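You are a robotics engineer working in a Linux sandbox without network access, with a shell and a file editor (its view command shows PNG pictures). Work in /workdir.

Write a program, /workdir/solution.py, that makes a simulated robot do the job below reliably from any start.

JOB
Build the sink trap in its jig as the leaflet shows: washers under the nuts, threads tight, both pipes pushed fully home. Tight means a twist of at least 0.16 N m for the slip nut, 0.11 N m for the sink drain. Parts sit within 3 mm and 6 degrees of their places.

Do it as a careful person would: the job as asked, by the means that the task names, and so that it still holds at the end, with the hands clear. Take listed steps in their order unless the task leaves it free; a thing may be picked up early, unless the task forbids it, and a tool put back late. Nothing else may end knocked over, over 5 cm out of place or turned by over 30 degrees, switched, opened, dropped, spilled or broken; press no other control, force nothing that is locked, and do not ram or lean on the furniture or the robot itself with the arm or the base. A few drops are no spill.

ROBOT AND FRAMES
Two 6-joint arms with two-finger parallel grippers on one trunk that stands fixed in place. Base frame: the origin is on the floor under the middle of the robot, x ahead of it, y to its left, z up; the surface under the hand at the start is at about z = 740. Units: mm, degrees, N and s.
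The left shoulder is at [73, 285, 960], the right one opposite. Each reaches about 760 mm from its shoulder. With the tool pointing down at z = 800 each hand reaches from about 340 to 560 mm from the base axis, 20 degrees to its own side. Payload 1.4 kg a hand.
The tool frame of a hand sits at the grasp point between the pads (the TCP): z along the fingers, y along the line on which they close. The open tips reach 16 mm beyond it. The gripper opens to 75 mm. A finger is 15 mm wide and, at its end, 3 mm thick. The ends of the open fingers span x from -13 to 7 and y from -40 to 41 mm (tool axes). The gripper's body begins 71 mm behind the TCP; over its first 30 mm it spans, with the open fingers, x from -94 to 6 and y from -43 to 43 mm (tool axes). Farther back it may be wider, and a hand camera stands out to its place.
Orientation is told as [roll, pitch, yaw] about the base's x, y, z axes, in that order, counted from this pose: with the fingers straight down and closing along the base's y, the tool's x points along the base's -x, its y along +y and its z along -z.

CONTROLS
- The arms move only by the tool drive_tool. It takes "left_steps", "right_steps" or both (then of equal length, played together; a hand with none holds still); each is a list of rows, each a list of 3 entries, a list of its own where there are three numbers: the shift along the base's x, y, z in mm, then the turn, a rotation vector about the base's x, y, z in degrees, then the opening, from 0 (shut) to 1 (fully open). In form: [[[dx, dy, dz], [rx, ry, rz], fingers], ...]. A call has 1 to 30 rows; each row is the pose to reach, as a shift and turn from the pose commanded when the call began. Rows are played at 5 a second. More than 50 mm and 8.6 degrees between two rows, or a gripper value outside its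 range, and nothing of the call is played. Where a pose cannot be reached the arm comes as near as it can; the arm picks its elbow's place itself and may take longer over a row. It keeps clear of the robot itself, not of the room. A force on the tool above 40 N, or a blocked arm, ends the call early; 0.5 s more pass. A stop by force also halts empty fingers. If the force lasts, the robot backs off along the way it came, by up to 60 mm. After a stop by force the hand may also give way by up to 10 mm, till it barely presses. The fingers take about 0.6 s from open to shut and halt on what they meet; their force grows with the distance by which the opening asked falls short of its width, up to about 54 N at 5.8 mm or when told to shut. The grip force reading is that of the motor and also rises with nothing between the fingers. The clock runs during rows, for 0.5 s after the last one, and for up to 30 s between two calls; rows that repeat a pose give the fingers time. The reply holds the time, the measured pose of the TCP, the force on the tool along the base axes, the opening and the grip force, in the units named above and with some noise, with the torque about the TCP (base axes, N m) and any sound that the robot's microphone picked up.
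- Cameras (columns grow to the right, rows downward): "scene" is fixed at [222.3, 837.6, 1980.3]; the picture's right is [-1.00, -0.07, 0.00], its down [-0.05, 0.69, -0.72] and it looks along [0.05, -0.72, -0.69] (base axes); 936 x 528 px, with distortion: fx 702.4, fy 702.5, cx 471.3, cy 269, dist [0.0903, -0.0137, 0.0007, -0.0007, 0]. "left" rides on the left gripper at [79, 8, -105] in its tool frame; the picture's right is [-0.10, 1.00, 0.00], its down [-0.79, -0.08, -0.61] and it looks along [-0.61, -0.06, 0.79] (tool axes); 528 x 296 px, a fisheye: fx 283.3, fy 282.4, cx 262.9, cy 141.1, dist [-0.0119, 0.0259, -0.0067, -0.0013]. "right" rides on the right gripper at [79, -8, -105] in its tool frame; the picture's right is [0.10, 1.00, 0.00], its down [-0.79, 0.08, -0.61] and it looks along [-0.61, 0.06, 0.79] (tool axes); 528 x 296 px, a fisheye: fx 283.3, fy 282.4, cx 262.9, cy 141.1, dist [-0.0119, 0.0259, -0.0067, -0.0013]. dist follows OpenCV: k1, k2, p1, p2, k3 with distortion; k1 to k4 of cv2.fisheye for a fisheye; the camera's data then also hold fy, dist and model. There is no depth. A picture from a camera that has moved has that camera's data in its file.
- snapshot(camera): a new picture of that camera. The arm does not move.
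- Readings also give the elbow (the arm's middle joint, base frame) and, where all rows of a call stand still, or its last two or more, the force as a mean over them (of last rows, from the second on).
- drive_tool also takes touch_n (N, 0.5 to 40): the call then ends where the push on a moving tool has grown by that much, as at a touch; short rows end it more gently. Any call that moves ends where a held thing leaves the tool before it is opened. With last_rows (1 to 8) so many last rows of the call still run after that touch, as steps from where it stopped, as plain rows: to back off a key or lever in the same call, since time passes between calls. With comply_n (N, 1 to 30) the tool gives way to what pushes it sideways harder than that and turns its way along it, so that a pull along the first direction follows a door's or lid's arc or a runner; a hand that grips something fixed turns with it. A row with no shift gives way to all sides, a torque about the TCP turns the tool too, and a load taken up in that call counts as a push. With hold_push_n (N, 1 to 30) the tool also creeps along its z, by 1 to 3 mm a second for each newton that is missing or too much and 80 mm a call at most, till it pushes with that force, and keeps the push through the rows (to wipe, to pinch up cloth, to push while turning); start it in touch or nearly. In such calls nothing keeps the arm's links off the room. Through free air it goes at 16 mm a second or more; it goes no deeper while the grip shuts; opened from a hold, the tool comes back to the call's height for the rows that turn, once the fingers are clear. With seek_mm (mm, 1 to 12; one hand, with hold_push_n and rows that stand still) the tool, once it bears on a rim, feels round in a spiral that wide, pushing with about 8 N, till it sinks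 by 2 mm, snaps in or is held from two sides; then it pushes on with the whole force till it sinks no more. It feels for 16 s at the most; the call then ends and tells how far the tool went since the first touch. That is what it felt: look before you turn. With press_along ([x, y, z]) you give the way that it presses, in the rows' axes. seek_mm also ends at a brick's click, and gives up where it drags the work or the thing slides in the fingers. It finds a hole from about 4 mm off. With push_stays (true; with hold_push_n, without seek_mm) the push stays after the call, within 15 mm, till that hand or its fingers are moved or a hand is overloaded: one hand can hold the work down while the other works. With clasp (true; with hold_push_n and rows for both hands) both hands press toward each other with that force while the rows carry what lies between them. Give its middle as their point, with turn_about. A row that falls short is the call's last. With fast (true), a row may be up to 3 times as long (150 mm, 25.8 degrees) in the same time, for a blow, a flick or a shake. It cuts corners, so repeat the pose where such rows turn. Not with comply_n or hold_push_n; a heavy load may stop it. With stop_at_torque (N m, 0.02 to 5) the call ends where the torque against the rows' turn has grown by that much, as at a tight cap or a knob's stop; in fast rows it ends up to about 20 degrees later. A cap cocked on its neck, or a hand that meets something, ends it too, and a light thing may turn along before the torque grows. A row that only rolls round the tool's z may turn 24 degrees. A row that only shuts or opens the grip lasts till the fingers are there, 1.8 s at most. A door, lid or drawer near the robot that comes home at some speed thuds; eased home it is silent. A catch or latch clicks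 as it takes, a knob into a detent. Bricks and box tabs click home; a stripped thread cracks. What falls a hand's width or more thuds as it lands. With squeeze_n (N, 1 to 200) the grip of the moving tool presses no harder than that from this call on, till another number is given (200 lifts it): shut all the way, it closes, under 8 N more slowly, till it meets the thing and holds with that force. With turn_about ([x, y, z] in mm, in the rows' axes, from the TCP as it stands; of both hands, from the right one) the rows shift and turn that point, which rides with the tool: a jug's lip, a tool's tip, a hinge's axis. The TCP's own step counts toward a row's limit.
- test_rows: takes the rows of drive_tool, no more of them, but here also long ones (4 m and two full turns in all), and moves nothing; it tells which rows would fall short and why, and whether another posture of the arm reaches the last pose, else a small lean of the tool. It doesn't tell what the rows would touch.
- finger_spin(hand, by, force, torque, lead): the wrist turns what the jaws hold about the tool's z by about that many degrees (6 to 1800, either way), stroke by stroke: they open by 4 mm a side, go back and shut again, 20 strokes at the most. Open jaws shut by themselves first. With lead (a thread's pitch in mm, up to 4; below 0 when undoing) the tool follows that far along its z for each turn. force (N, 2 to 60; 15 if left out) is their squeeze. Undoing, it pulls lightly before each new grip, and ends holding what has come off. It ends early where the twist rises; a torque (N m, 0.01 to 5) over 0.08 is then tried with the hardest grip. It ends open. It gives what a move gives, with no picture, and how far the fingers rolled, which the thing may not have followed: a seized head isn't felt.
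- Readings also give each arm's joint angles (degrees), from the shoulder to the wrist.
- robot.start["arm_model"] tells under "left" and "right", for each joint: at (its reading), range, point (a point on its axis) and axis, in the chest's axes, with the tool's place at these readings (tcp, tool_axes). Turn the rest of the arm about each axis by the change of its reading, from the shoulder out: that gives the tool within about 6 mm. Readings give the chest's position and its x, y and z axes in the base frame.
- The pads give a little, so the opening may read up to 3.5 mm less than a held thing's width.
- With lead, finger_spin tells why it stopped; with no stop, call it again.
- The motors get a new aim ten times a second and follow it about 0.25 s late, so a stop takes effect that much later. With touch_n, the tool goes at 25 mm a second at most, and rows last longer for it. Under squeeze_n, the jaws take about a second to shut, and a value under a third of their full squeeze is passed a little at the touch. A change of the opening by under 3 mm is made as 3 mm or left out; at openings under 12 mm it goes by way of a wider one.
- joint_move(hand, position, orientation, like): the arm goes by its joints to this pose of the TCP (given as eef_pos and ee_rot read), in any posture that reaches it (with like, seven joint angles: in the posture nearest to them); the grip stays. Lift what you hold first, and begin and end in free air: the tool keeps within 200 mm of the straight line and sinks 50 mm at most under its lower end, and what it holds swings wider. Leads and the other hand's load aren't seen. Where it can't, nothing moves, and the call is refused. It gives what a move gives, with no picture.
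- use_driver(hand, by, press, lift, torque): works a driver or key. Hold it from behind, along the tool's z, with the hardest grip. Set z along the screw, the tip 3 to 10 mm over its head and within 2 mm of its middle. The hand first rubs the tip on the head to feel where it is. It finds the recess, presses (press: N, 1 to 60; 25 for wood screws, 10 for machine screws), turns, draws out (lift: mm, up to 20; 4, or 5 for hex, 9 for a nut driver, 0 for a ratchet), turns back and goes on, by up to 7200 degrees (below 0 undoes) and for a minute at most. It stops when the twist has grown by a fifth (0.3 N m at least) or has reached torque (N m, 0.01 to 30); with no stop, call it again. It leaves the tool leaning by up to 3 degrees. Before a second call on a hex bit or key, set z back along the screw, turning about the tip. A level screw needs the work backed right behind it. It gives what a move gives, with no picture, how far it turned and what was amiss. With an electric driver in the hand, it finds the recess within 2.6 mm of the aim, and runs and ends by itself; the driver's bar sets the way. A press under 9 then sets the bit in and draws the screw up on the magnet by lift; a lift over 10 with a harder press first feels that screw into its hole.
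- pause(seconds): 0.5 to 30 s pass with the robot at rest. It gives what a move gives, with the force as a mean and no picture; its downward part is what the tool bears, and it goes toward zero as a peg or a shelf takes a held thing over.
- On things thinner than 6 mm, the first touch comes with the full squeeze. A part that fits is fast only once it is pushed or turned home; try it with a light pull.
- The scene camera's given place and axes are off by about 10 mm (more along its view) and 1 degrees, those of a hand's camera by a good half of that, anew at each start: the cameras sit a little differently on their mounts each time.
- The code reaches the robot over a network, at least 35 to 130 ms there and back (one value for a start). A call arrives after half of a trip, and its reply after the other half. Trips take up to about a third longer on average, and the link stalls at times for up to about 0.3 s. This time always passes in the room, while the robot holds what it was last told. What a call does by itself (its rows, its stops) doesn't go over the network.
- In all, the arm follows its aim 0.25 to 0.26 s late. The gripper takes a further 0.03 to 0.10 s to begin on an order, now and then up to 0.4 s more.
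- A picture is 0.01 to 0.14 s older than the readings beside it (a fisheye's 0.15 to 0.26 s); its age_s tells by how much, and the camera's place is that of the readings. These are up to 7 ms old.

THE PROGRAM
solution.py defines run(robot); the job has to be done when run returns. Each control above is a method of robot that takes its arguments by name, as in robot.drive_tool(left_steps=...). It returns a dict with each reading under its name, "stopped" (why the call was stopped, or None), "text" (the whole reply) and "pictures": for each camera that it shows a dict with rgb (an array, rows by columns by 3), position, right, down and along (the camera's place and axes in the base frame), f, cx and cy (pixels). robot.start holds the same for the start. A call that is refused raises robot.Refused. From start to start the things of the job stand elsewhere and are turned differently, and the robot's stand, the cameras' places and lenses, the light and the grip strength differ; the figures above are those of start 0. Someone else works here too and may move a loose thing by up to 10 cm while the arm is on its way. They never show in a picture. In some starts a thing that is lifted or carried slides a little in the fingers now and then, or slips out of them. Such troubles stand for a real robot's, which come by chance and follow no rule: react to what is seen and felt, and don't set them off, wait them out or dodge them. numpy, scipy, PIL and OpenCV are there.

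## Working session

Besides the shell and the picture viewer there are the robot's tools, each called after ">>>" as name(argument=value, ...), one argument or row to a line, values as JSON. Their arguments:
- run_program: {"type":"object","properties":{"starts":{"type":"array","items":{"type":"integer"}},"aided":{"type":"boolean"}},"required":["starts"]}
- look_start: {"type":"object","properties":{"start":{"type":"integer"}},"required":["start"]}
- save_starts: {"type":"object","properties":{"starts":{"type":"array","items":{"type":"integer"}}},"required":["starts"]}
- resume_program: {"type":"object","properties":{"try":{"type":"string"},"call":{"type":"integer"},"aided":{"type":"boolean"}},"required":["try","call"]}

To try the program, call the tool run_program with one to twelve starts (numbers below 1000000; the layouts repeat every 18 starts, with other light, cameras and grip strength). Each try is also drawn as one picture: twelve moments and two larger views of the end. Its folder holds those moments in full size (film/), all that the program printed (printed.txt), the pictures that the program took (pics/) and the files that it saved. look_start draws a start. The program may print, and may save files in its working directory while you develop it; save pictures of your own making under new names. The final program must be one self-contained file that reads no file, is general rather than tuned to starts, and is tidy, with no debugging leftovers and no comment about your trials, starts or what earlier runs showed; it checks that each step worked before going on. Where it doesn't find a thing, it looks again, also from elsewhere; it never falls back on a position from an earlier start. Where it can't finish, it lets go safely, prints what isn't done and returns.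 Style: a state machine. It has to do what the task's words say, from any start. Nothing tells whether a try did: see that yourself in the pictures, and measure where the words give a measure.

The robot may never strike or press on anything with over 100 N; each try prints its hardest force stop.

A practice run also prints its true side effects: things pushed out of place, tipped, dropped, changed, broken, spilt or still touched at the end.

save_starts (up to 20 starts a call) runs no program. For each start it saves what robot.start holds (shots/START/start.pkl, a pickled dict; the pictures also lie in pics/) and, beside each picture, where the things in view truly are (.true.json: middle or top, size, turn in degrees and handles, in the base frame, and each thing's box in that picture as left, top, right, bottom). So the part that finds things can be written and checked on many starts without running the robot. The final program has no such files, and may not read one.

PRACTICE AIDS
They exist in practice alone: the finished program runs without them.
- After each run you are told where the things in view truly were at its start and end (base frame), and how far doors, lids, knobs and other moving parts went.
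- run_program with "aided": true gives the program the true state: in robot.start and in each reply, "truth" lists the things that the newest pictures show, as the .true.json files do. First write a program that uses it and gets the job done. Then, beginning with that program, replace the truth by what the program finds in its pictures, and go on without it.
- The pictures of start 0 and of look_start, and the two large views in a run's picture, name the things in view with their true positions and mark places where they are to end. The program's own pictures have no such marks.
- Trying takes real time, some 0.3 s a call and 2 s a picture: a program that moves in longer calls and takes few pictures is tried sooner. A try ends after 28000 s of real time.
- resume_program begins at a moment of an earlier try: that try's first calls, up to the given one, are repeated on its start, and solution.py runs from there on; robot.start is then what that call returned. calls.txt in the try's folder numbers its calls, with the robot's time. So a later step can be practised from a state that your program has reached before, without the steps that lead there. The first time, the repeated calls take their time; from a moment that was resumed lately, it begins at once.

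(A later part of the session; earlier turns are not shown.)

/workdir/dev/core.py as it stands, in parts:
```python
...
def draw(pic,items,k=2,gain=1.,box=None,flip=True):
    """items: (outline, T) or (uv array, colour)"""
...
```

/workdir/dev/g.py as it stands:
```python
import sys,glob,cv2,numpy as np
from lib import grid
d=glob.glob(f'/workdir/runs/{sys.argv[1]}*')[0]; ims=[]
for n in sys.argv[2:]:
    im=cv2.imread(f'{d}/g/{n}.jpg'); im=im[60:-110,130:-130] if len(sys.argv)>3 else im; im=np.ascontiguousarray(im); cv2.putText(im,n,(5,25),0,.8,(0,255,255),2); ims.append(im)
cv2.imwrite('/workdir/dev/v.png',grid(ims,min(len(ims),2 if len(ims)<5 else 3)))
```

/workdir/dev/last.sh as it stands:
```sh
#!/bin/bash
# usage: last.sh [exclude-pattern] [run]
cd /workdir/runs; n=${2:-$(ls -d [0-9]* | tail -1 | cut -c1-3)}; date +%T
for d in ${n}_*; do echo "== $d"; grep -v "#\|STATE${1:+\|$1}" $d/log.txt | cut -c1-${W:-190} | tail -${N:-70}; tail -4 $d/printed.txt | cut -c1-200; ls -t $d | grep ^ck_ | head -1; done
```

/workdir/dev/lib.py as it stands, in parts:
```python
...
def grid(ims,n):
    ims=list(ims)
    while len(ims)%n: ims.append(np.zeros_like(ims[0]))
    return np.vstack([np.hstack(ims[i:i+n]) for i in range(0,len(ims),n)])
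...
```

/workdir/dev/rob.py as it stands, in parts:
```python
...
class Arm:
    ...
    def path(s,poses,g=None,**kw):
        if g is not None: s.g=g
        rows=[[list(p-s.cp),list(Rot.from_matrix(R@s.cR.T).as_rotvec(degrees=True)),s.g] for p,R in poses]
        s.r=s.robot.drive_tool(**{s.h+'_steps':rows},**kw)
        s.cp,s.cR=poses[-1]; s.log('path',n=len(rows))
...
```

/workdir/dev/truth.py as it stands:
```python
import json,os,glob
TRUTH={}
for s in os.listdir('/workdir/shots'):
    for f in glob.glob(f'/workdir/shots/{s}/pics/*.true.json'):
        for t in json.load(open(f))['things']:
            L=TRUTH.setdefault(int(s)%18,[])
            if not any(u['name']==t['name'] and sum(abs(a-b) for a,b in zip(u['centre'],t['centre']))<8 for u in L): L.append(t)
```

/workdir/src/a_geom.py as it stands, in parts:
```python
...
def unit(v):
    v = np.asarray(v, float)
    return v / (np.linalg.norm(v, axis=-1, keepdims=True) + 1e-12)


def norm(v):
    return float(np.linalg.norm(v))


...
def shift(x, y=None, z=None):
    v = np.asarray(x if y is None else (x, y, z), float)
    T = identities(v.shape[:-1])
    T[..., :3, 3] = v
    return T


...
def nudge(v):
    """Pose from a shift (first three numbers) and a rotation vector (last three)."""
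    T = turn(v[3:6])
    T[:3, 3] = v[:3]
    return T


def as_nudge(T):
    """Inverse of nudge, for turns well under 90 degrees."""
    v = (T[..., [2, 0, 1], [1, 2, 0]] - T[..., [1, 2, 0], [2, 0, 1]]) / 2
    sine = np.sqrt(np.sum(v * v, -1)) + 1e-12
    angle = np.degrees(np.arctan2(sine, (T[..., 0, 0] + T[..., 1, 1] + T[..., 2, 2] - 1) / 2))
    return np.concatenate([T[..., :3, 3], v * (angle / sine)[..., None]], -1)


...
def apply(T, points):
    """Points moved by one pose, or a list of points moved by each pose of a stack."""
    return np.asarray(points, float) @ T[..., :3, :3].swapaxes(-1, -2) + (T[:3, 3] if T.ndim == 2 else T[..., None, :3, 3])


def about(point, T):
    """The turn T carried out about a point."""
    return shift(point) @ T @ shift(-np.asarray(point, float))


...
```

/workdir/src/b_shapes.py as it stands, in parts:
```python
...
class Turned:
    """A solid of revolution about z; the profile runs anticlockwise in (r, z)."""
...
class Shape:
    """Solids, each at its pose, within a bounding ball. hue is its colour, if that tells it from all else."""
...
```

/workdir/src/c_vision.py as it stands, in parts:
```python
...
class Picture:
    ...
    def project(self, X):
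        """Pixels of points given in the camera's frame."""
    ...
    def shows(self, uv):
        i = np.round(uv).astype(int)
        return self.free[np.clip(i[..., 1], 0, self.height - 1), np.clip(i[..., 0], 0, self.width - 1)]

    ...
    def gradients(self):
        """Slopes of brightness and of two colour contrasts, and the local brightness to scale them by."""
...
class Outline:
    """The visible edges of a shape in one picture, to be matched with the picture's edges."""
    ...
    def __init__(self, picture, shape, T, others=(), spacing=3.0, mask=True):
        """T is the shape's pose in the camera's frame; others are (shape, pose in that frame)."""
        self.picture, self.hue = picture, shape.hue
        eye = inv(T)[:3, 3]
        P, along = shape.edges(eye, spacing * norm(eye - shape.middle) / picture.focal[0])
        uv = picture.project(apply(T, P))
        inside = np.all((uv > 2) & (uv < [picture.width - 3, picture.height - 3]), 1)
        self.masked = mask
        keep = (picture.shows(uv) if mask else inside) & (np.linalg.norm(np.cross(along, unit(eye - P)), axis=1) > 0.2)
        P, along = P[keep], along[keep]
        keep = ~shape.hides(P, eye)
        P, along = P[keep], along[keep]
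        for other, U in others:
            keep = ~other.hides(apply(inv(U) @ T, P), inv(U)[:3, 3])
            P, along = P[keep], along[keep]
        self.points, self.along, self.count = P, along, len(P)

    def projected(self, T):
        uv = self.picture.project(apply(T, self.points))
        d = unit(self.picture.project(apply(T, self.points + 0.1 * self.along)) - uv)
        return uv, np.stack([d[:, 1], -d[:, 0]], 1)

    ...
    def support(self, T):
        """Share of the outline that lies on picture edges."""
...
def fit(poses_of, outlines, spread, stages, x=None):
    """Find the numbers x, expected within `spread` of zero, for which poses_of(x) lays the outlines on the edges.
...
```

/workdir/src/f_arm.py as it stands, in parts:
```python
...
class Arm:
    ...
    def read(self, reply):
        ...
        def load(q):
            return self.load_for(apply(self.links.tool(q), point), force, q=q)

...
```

```bash
cd /workdir; N=90 dev/last.sh
```

```text
16:26:17
== 047_start3
653 PLAN tailpiece pick l z55 t22 j3=126 o22 | place l z55 t63 j3=84 o22
657   spotted tailpiece 0.52 [  4.6 -13.1  -5.1  -1.4  -1.4  -3.1]
678   reached 3.63 [ 4.7 -1.9 -4.8  0.4 -0.   0.4]
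679   closed 30.8 32 59.2
681 PLAN tailpiece place l z57 t61 j3=84 o22
685    look depth -56.0 side 7.3 tilt 3.2 F [-4. -1. -0.] w 30.8
694    look depth -41.6 side 2.7 tilt 1.1 F [ 0. -1. -1.] w 30.8
703    look depth -38.3 side 0.9 tilt 0.7 F [-0.  0. -0.] w 30.8
712    look depth -37.0 side 1.2 tilt 0.2 F [ 1.  0. -1.] w 30.8
714    look depth -38.7 side 1.1 tilt 1.3 F [ 2. -0. -0.] w 30.8
714 CK tailpiece 513 68 947 y97 t9
715    advance 0 depth -36.4 side 0.5 tilt 0.6 F [ 2.  1. -1.] w 30.8
716    advance 0 depth -30.2 side 0.9 tilt 0.5 F [ 2.  0. -1.] w 30.8
717    advance 0 depth -24.0 side 0.9 tilt 0.5 F [ 1.  0. -1.] w 30.8
718    advance 0 depth -23.1 side 1.4 tilt 0.1 F [ 1. -0.  0.] w 30.8
719    advance 0 depth -22.1 side 0.3 tilt 0.4 F [1. 0. 0.] w 30.8
720    advance 0 depth -20.6 side 1.1 tilt 0.6 F [4. 1. 1.] w 30.8
721    advance 0 depth -20.1 side 0.5 tilt 0.3 F [4. 0. 0.] w 30.8
722    advance 0 depth -19.4 side 1.5 tilt 0.5 F [ 5. -0.  0.] w 30.8
723    advance 0 depth -19.1 side 0.5 tilt 0.7 F [ 5.  0. -0.] w 30.8
724    advance 0 depth -18.9 side 0.7 tilt 0.6 F [ 2.  0. -1.] w 30.8
725    advance 0 depth -18.9 side 0.8 tilt 0.6 F [-0. -0. -0.] w 30.8
726    look depth -20.1 side 3.8 tilt 2.3 F [-0. -0. -0.] w 30.8
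726 tailpiece 512 66 927 y96 t10 bend 510 25 817 y-90 t4
727    advance 3 depth -19.2 side 4.1 tilt 2.0 F [ 4. -2.  2.] w 30.8
728    advance 3 depth -18.7 side 4.0 tilt 1.9 F [ 3. -1.  3.] w 30.8
729    advance 3 depth -18.1 side 4.4 tilt 1.8 F [ 1. -1.  2.] w 30.8
730    advance 3 depth -17.2 side 4.1 tilt 1.6 F [ 4. -1.  2.] w 30.8
731    advance 3 depth -16.5 side 4.4 tilt 1.5 F [ 1. -1.  2.] w 30.8
732    advance 3 depth -16.3 side 4.3 tilt 1.4 F [ 2. -1.  2.] w 30.8
733    advance 3 depth -16.2 side 4.3 tilt 1.3 F [ 2. -1.  2.] w 30.8
734    look depth -16.4 side 4.9 tilt 1.8 F [ 2. -1.  2.] w 30.8
734 3 tailpiece 511 65 923 y96 t10 bend 510 25 817 y-90 t5 
735    advance 6 depth -12.6 side 5.0 tilt 0.9 F [ 1. -1.  4.] w 30.8
736    advance 6 depth -12.2 side 5.0 tilt 0.7 F [-1. -1.  5.] w 30.8
737    advance 6 depth -12.3 side 5.0 tilt 0.7 F [-2. -1.  4.] w 30.8
738    look depth -12.5 side 4.1 tilt 0.3 F [-2. -1.  4.] w 30.8
738 6 tailpiece 510 64 920 y96 t12 bend 510 25 817 y-90 t5 
739    advance 10 depth -12.7 side 4.0 tilt 0.5 F [ 3. -0. 10.] w 30.8
740    advance 10 depth -12.5 side 3.8 tilt 0.5 F [ 1. -1.  8.] w 30.8
741    look depth -12.3 side 3.7 tilt 0.3 F [ 1. -1.  8.] w 30.8
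741 10 tailpiece 509 65 920 y96 t12 bend 510 25 817 y-90 t6 about the tool's z of: [230.0, -10.0]
chest position: [0.0, -0.1, 959.9]
chest axes: [[1.0, 0.0, 0.0001], [0.0, 1.0, 0.0001], [-0.0001, -0.0001, 1.0]]
742    advance 15 depth -12.2 side 3.4 tilt 0.2 F [ 2. -1. 13.] w 30.8
743    advance 15 depth -12.0 side 3.5 tilt 0.1 F [-1. -1. 13.] w 30.8
744    look depth -11.8 side 3.7 tilt 0.4 F [-1. -1. 13.] w 30.8
744 15 tailpiece 509 65 920 y96 t11 bend 510 25 817 y-90 t6 
745    advance 20 depth -11.3 side 2.8 tilt 0.3 F [-2. -2. 17.] w 30.8
746    advance 20 depth -11.2 side 2.7 tilt 0.4 F [ 1. -0. 17.] w 30.8
747    advance 20 depth -11.0 side 2.6 tilt 0.4 F [-0. -1. 17.] w 30.8
748    look depth -10.7 side 2.5 tilt 0.6 F [-0. -1. 17.] w 30.8
748 20 tailpiece 508 66 919 y95 t11 bend 510 25 816 y-89 t6 
749 STOPPED drive_tool stopped in row 3 (left hand): the arm was blocked; the commanded pose is now the measured one
    ~~~~~~~^^^^^^^^^^^^^^^^^^^^^^^^^^^^^^^^^^^^^^^^^^
  File "/workdir/src/p_handle.py", line 7, in checked
    raise Trouble('the hand was stopped while %s' % doing)
core.Trouble: the hand was stopped while fitting the tailpiece
ck_714_place.pkl
```

```bash
cd /workdir/dev; grep "#" ../runs/047_start3/log.txt | cut -c1-330 | head -12; python g.py 047 681 685 714 738
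```

```text
659 #gauge l tailpiece 0.64/223 drift [ 0.  -0.1 -0.1 -0.1  0.  -0. ] tailpiece [ 0.9 -1.  -0.3  1.3  1.2  0.3]
661 #gauge l tailpiece 0.55/242 drift [ 0. -0. -0. -0.  0. -0.] tailpiece [ 0.7 -0.2 -0.   0.5  0.5  0.3]
670 #gauge l tailpiece 0.55/242 drift [ 0. -0. -0. -0. -0. -0.] tailpiece [-0.   0.4 -0.   0.1  0.1  0.1]
681 #gauge l tailpiece 0.55/166 drift [0. 0. 0. 0. 0. 0.] tailpiece [ 1.8 -0.  -0.8 -0.2  1.5 -0.5]
685 #gauge l jig 0.93/94 bend 0.00/0 washer 0.00/17 washer 0.00/0 nut 0.63/86 nut 0.80/10 tailpiece 0.64/168 drift [ 0.1 -0.  -0.   0.4 -0.  -0.2] tailpiece [ 1.6  0.3 -0.5 -0.4  3.4 -0.2] bend [ 0.1 -0.1  0.1 -0.3 -0.6 -0.5]
694 #gauge l jig 0.86/118 bend 0.00/0 washer 0.00/9 washer 0.00/0 nut 0.42/80 nut 0.90/29 tailpiece 0.58/169 drift [-0.  -0.1 -0.1  0.3 -0.  -0.4] tailpiece [ 0.9  0.  -0.8 -0.1  1.4 -0.2] bend [ 0.1  0.3  0.  -0.3 -0.7  1. ]
703 #gauge l jig 0.87/138 bend 0.00/0 washer 0.00/7 washer 0.00/1 nut 0.38/76 nut 0.75/53 tailpiece 0.60/172 drift [-0.   0.  -0.1  0.1  0.  -0.1] tailpiece [ 0.2  0.1 -0.3 -0.1  0.  -0.1] bend [ 0.1 -0.  -0.  -0.   0.5  0.1]
712 #gauge l jig 0.85/144 bend 0.00/1 washer 0.00/7 washer 0.00/7 nut 0.53/72 nut 0.78/58 tailpiece 0.55/172 drift [-0.   0.  -0.1  0.1  0.1 -0. ] tailpiece [ 0.2  0.1 -0.2 -0.1  0.  -0. ] bend [ 0.  -0.1  0.  -0.2 -0.1  0. ]
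714 #gauge l jig 0.87/138 bend 0.00/0 washer 0.00/7 washer 0.00/0 nut 0.44/75 nut 0.80/49 tailpiece 0.58/171 drift [-0.   0.  -0.   0.1 -0.  -0. ] tailpiece [ 0.1  0.1 -0.1 -0.1  0.  -0.1] bend [0.  0.  0.  0.  0.5 0.1]
726 #gauge l jig 0.82/158 bend 0.00/3 washer 0.00/10 washer 0.59/22 nut 0.20/76 nut 0.66/80 tailpiece 0.69/161 drift [ 0.1  0.  -0.1  0.1 -0.1 -0. ] tailpiece [ 0.6  0.1  0.3 -0.2  1.5 -0.2] bend [-0.2 -0.2 -0.1  0.2  0.1 -0.1]
734 #gauge l jig 0.83/170 bend 0.00/3 washer 0.00/10 washer 0.72/25 nut 0.32/78 nut 0.66/90 tailpiece 0.65/164 drift [-0.1  0.  -0.1  0.1 -0.  -0.1] tailpiece [-0.2 -0.1  0.4  0.2  0.6 -0. ] bend [-0.2 -0.1 -0.1  0.3 -0.2  0.2]
738 #gauge l jig 0.82/180 bend 0.00/3 washer 0.00/11 washer 0.64/25 nut 0.35/78 nut 0.61/98 tailpiece 0.61/159 drift [ 0.  -0.1 -0.1  0.2 -0.1  0.2] tailpiece [-0.7  0.1  0.4 -0.1 -0.6 -0.1] bend [-0.3 -0.2 -0.   0.2  0.5  0.2]
```

View /workdir/dev/v.png

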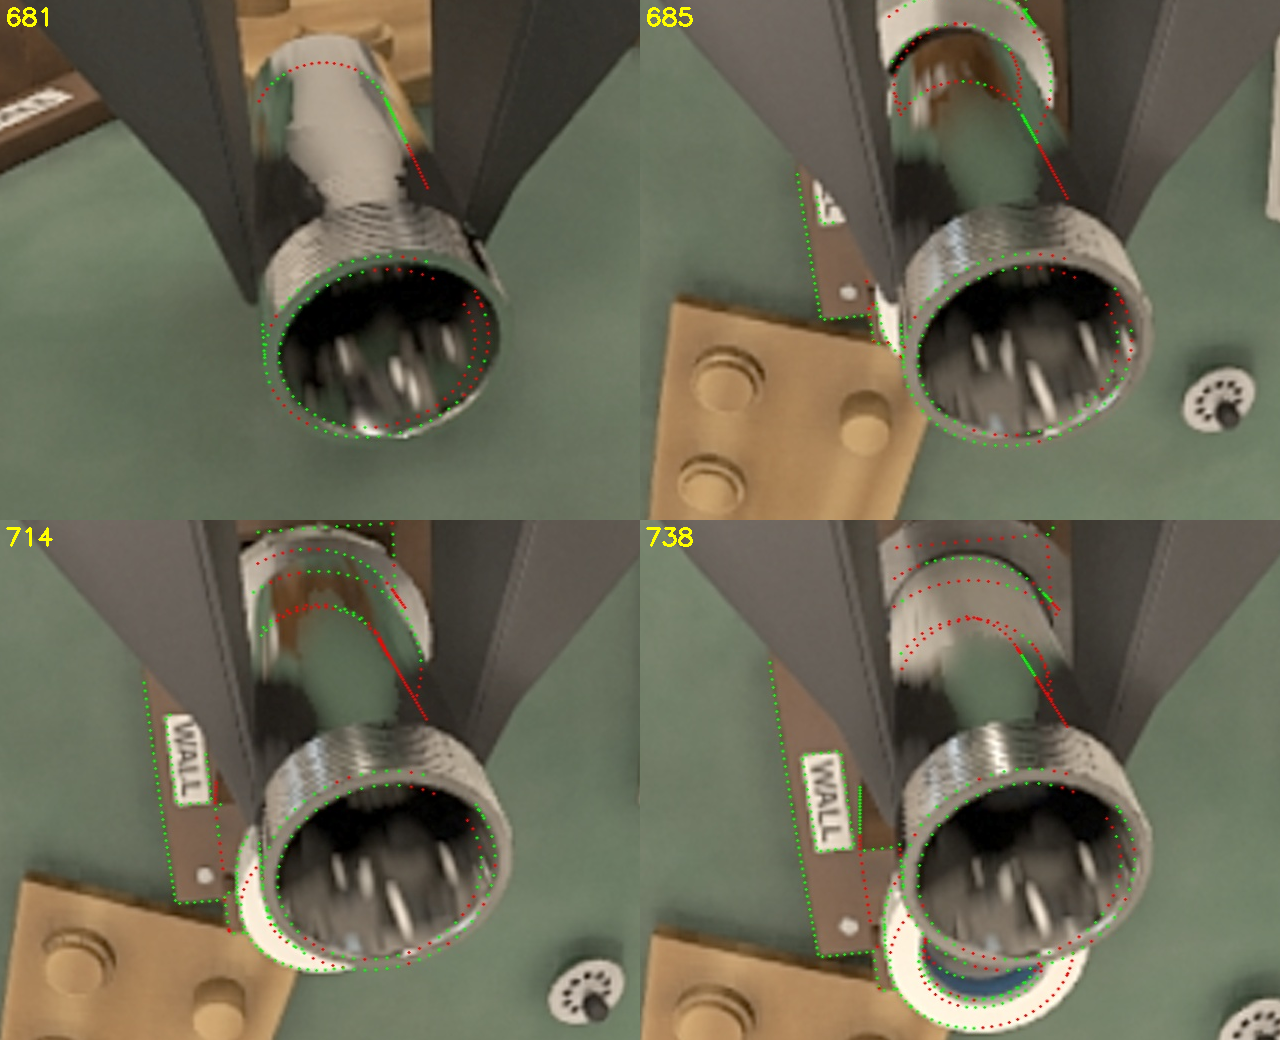

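```bash
cd /workdir/dev; python - <<'E'
from ck import *
from truth import TRUTH
print([t for t in TRUTH[3] if 'tailpiece' in t['name']][0])
ims=[]
rng=np.random.default_rng(0)
for n in (657,670,681):
    f=f'../runs/047_start3/g/{n}.pkl'
    if not os.path.exists(f): continue
    p,items=pickle.load(open(f,'rb')); T=items[-1][1]
    res=[]
    for k in range(60):
        U=T@about((0,0,42),nudge(rng.normal(size=6)*[2,2,6,5,5,0]*(k>0)))
        for st in ((8,5),(3,2)):
            o=Outline(p,TAILPIECE,U); x,_=fit(lambda x:[U@about((0,0,42),nudge(x))],[o],[4,4,6,5,5,1],st); U=U@about((0,0,42),nudge(x))
        o=Outline(p,TAILPIECE,U); res.append((o.support(U),k,U,o))
    res.sort(key=lambda r:-r[0])
    for r in res[:3]: print(n,round(r[0],2),as_nudge(shift(0,0,-42)@inv(T)@r[2]@shift(0,0,42)).round(1))
    ims+=[draw(p,[(Outline(p,TAILPIECE,T),T)],3,box=((263,130),200,200)),draw(p,[(res[0][3],res[0][2])],3,box=((263,130),200,200))]
cv2.imwrite('v.png',grid(ims,2)[...,::-1])
E
```

```text
{'name': 'tailpiece gasket', 'centre': [351.0, -241.0, 767.0], 'size': [32.0, 32.0, 10.0], 'yaw': -110.0, 'tilt': 0, 'foot_top_z': [762.0, 772.0], 'box': [532, 223, 544, 233]}
670 0.69 [ 2.1 -0.6  3.8  6.1 -3.5 -0. ]
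670 0.67 [ 0.2 -1.   2.7  3.3 -0.1 -0. ]
670 0.66 [ 0.2 -1.2  2.9  3.3  0.   0. ]
681 0.66 [-1.5 -3.4  1.7 -6.1 -1.1  0. ]
681 0.64 [ 2.5 -2.7  3.3  0.  -3.4 -0.1]
681 0.63 [ 0.9 -3.3  3.5 -0.6 -1.4 -0. ]
```

View /workdir/dev/v.png

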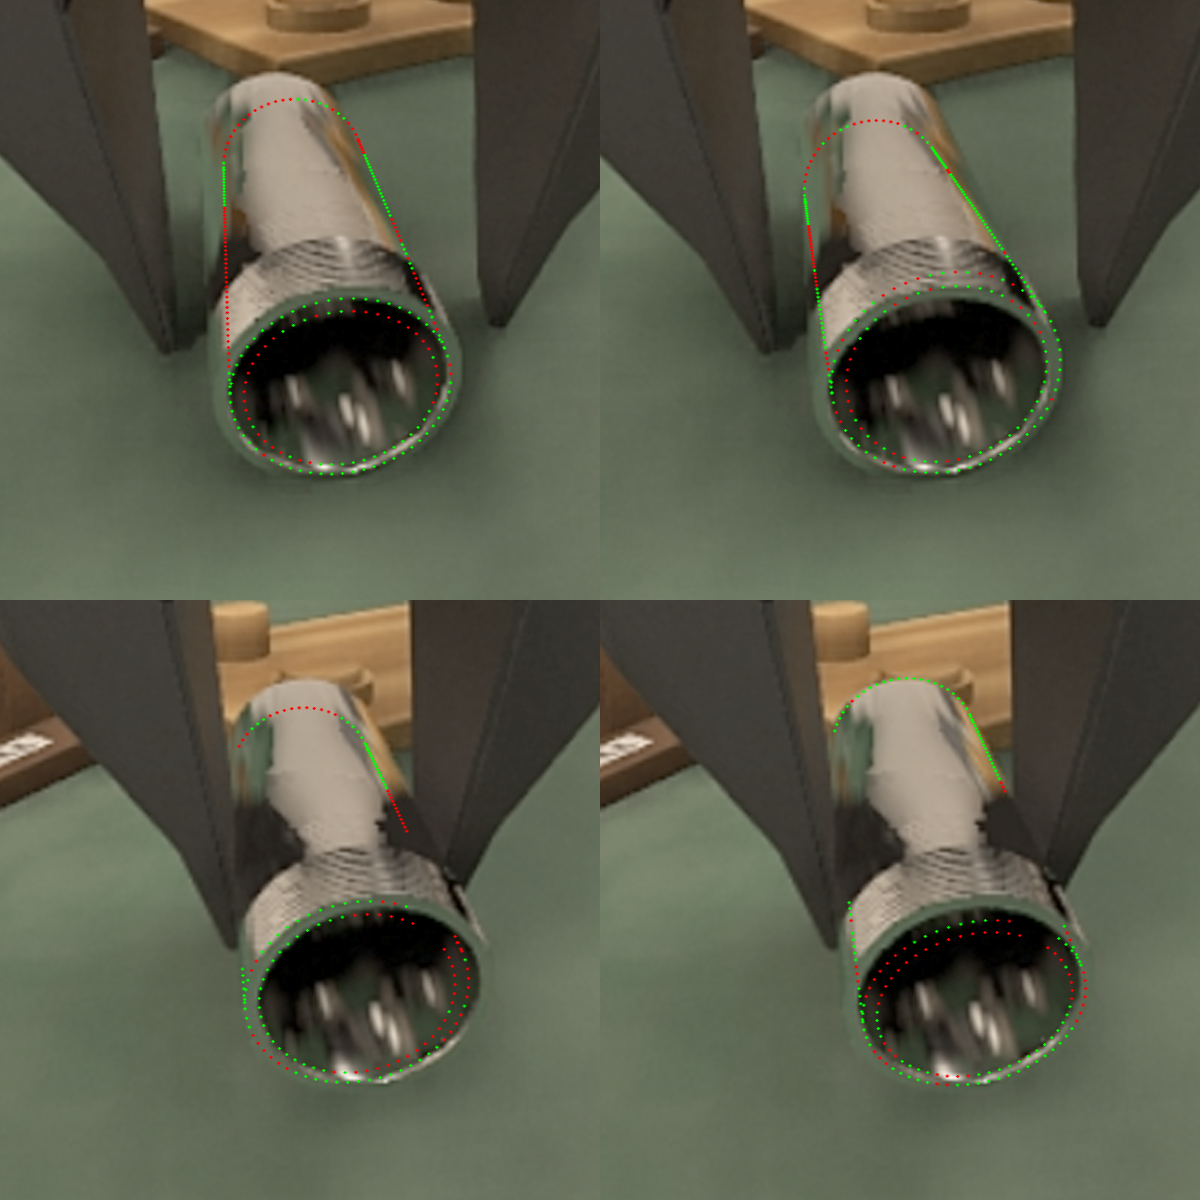

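```bash
cd /workdir/dev; cat > cem0.py <<'E'
from ck import *
def ridge_maps(p):
    gx,gy,level=p.gradients(); maps=[]
    v,u=np.mgrid[:p.height,:p.width].astype(np.float32)
    for a in np.arange(8)*np.pi/8:
        c,s=np.float32(np.cos(a)),np.float32(np.sin(a))
        e=np.sqrt(np.maximum(np.sum((gx*c+gy*s)**2-2*(gy*c-gx*s)**2,-1),0))
        sh=lambda k:cv2.remap(e,u+k*c,v+k*s,cv2.INTER_LINEAR,borderMode=cv2.BORDER_REPLICATE)
        peak=(e>=sh(1))&(e>=sh(-1)); m=peak*np.clip((e/level-.012)/.08,0,1)**.7
        m=np.maximum(m,np.maximum(.7*cv2.dilate(m,cv2.getStructuringElement(cv2.MORPH_CROSS,(3,3))),.35*cv2.dilate(m,cv2.getStructuringElement(cv2.MORPH_ELLIPSE,(5,5)))))
        maps.append(np.where(p.free,m,.2))
    return np.array(maps,np.float32)
def search(p,shape,T,spread,N=3000,rng=np.random.default_rng(0)):
    maps=ridge_maps(p); o=Outline(p,shape,T,spacing=4); uv,n=o.projected(T); b=np.round(np.arctan2(n[:,1],n[:,0])/(np.pi/8)).astype(int)%8
    def pose(x): return T@about(shape.middle,nudge(x))
    J=np.stack([(p.project(apply(pose(1e-2*e),o.points))-uv)*100 for e in np.eye(6)],-1)*spread
    X=rng.normal(size=(N,6))*1.4
    for k in (.35,.15,.07,None):
        U=np.round(uv+np.einsum('pij,nj->npi',J,X)).astype(int)
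        S=maps[b,U[...,1].clip(0,p.height-1),U[...,0].clip(0,p.width-1)].mean(1)-.004*np.sum(X*X,1)
        best=np.argsort(-S)[:60]
        if k: X=np.vstack([X[best],X[rng.choice(best,N//2)]+k*rng.normal(size=(N//2,6))])
    return pose(X[best[0]]*spread),S[best[0]],X[best[0]]*spread
if __name__=='__main__':
  TP=Shape([Turned([(14,0),(16,0),(16,85),(14,85)],[(14,0),(16,0),(16,85),(14,85),(16,73.5)])],(0,0,42.5),47,.6)
  ims=[]
  for n in (659,670,681,714):
    p,items=pickle.load(open(f'../runs/047_start3/g/{n}.pkl','rb')); T=items[-1][1]; t=time.time()
    U,S,x=search(p,TP,T,np.array([4,4,8,4,4,.01])); t=time.time()-t
    o=Outline(p,TP,U); y,_=fit(lambda x:[U@about((0,0,42),nudge(x))],[o],[2,2,2,2,2,1],(3,2)); U=U@about((0,0,42),nudge(y)); o=Outline(p,TP,U)
    print(n,S,x,y,o.support(U),t); ims.append(draw(p,[(o,U)],3,box=((263,130),170,190)))
  cv2.imwrite('v.png',grid(ims,4)[...,::-1][::1])
E
python cem0.py; python -c "
import cv2;im=cv2.imread('/workdir/dev/v.png');cv2.imwrite('/workdir/dev/v.png',cv2.resize(im,None,fx=.7,fy=.7,interpolation=cv2.INTER_AREA))"
```

```text
659 0.6432768557549163 [ 0.33  1.17  1.54  5.26  0.04 -0.  ] [-0.26 -0.16 -0.02 -0.56  0.19  0.  ] 0.7389558232931727 0.14363551139831543
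670 0.6427366591918249 [ 2.69 -1.61  4.45  6.07 -3.59 -0.01] [-0.13  0.01  0.6   0.02  0.09 -0.  ] 0.6798561151079137 0.11324906349182129
681 0.6440948154616891 [-0.16 -7.28  6.99 -2.46  0.02 -0.  ] [ 0.15 -0.55  1.42  0.45 -0.2   0.  ] 0.8115183246073299 0.09164810180664062
714 0.6272129716678033 [ 1.12 -7.12  5.78 -3.97 -1.8  -0.  ] [ 0.44 -0.81  1.27 -0.29 -0.23  0.  ] 0.7448979591836735 0.0916597843170166
```

View /workdir/dev/v.png

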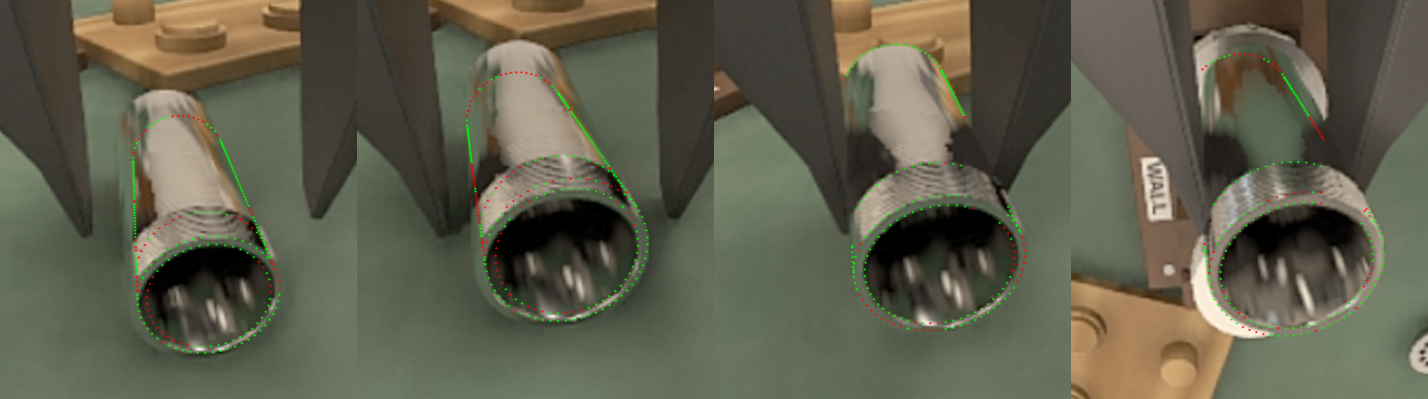

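```bash
cd /workdir; python - <<'E'
p='src/c_vision.py'; s=open(p).read()
s=s.replace("""        keep = (picture.shows(uv) if mask else inside) & (np.linalg.norm(np.cross(along, unit(eye - P)), axis=1) > 0.2)
""","""        length = np.linalg.norm(np.cross(along, unit(eye - P)), axis=1)
        evenly = np.diff(np.floor(np.cumsum(np.minimum(1.2 * length, 1))), prepend=0) > 0
        keep = (picture.shows(uv) if mask else inside) & (length > 0.2) & evenly
""")
open(p,'w').write(s)
E
cd dev; cat > cem1.py <<'E'
from cem0 import *
TP=Shape([Turned([(14,0),(16,0),(16,85),(14,85)],[(14,0),(16,0),(16,85),(14,85),(16,73.5)])],(0,0,42.5),47,.6)
ims=[]
for n in (659,670,681,714):
    p,items=pickle.load(open(f'../runs/047_start3/g/{n}.pkl','rb')); T=items[-1][1]; res=[]
    for k in range(6):
        U,S,x=search(p,TP,T,np.array([5,5,8,4,4,.01]),rng=np.random.default_rng(k))
        o=Outline(p,TP,U); y,_=fit(lambda x:[U@about((0,0,42),nudge(x))],[o],[2,2,2,2,2,1],(3,2)); U=U@about((0,0,42),nudge(y)); o=Outline(p,TP,U)
        print(n,round(S,2),(x+y).round(1),round(o.support(U),2)); res.append((o.support(U),k,o,U))
    _,_,o,U=max(res); ims.append(draw(p,[(o,U)],3,box=((263,130),170,190)))
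cv2.imwrite('v.png',cv2.resize(grid(ims,4)[...,::-1],None,fx=.7,fy=.7,interpolation=cv2.INTER_AREA))
E
python cem1.py
```

```text
659 0.63 [ 3.4 -8.1  8.5 -0.1 -2.4  0. ] 0.86
659 0.63 [ 3.6 -8.1  8.5 -0.1 -2.6 -0. ] 0.89
659 0.63 [ 3.3 -7.9  8.1 -0.2 -2.5 -0. ] 0.83
659 0.68 [ 3.5 -8.1  8.5 -0.1 -2.5  0. ] 0.89
659 0.67 [ 3.5 -8.2  8.6 -0.1 -2.5 -0. ] 0.89
659 0.66 [ 3.5 -8.1  8.3 -0.1 -2.6  0. ] 0.89
670 0.66 [ 3.2 -8.4  8.9 -0.8 -2.   0. ] 0.83
670 0.63 [ 0.2 -0.7  2.6  3.6 -0.2 -0. ] 0.68
670 0.69 [ 3.2 -9.1 10.7 -0.4 -2.2  0. ] 0.85
670 0.7 [ 3.2 -8.3  8.6 -0.9 -2.1 -0. ] 0.84
670 0.69 [ 3.2 -8.3  8.6 -0.9 -2.1  0. ] 0.84
670 0.65 [ 3.3 -6.   4.3 -2.3 -1.7  0. ] 0.71
681 0.68 [ 0.  -8.   9.  -1.9 -0.2  0. ] 0.81
681 0.64 [-0.1 -6.2  5.  -3.   0.2 -0. ] 0.74
681 0.67 [ 0.  -8.   8.8 -2.  -0.2  0. ] 0.81
681 0.7 [ 0.1 -8.   9.  -1.9 -0.2  0. ] 0.82
681 0.67 [ 0.  -7.9  8.8 -2.  -0.2 -0. ] 0.81
681 0.64 [ 0.  -8.   8.9 -1.9 -0.2  0. ] 0.82
714 0.66 [ 1.5 -7.9  6.7 -4.5 -2.  -0. ] 0.8
714 0.66 [-0.5 -9.4  7.6 -6.2  1.   0. ] 0.9
714 0.68 [-0.3 -9.4  7.8 -6.1  0.7  0. ] 0.91
714 0.65 [-0.6 -7.6  3.2 -7.6  1.4  0. ] 0.72
714 0.7 [-0.3 -9.4  7.9 -6.1  0.8  0. ] 0.91
714 0.67 [-0.5 -9.4  7.3 -6.2  0.9 -0. ] 0.92
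```

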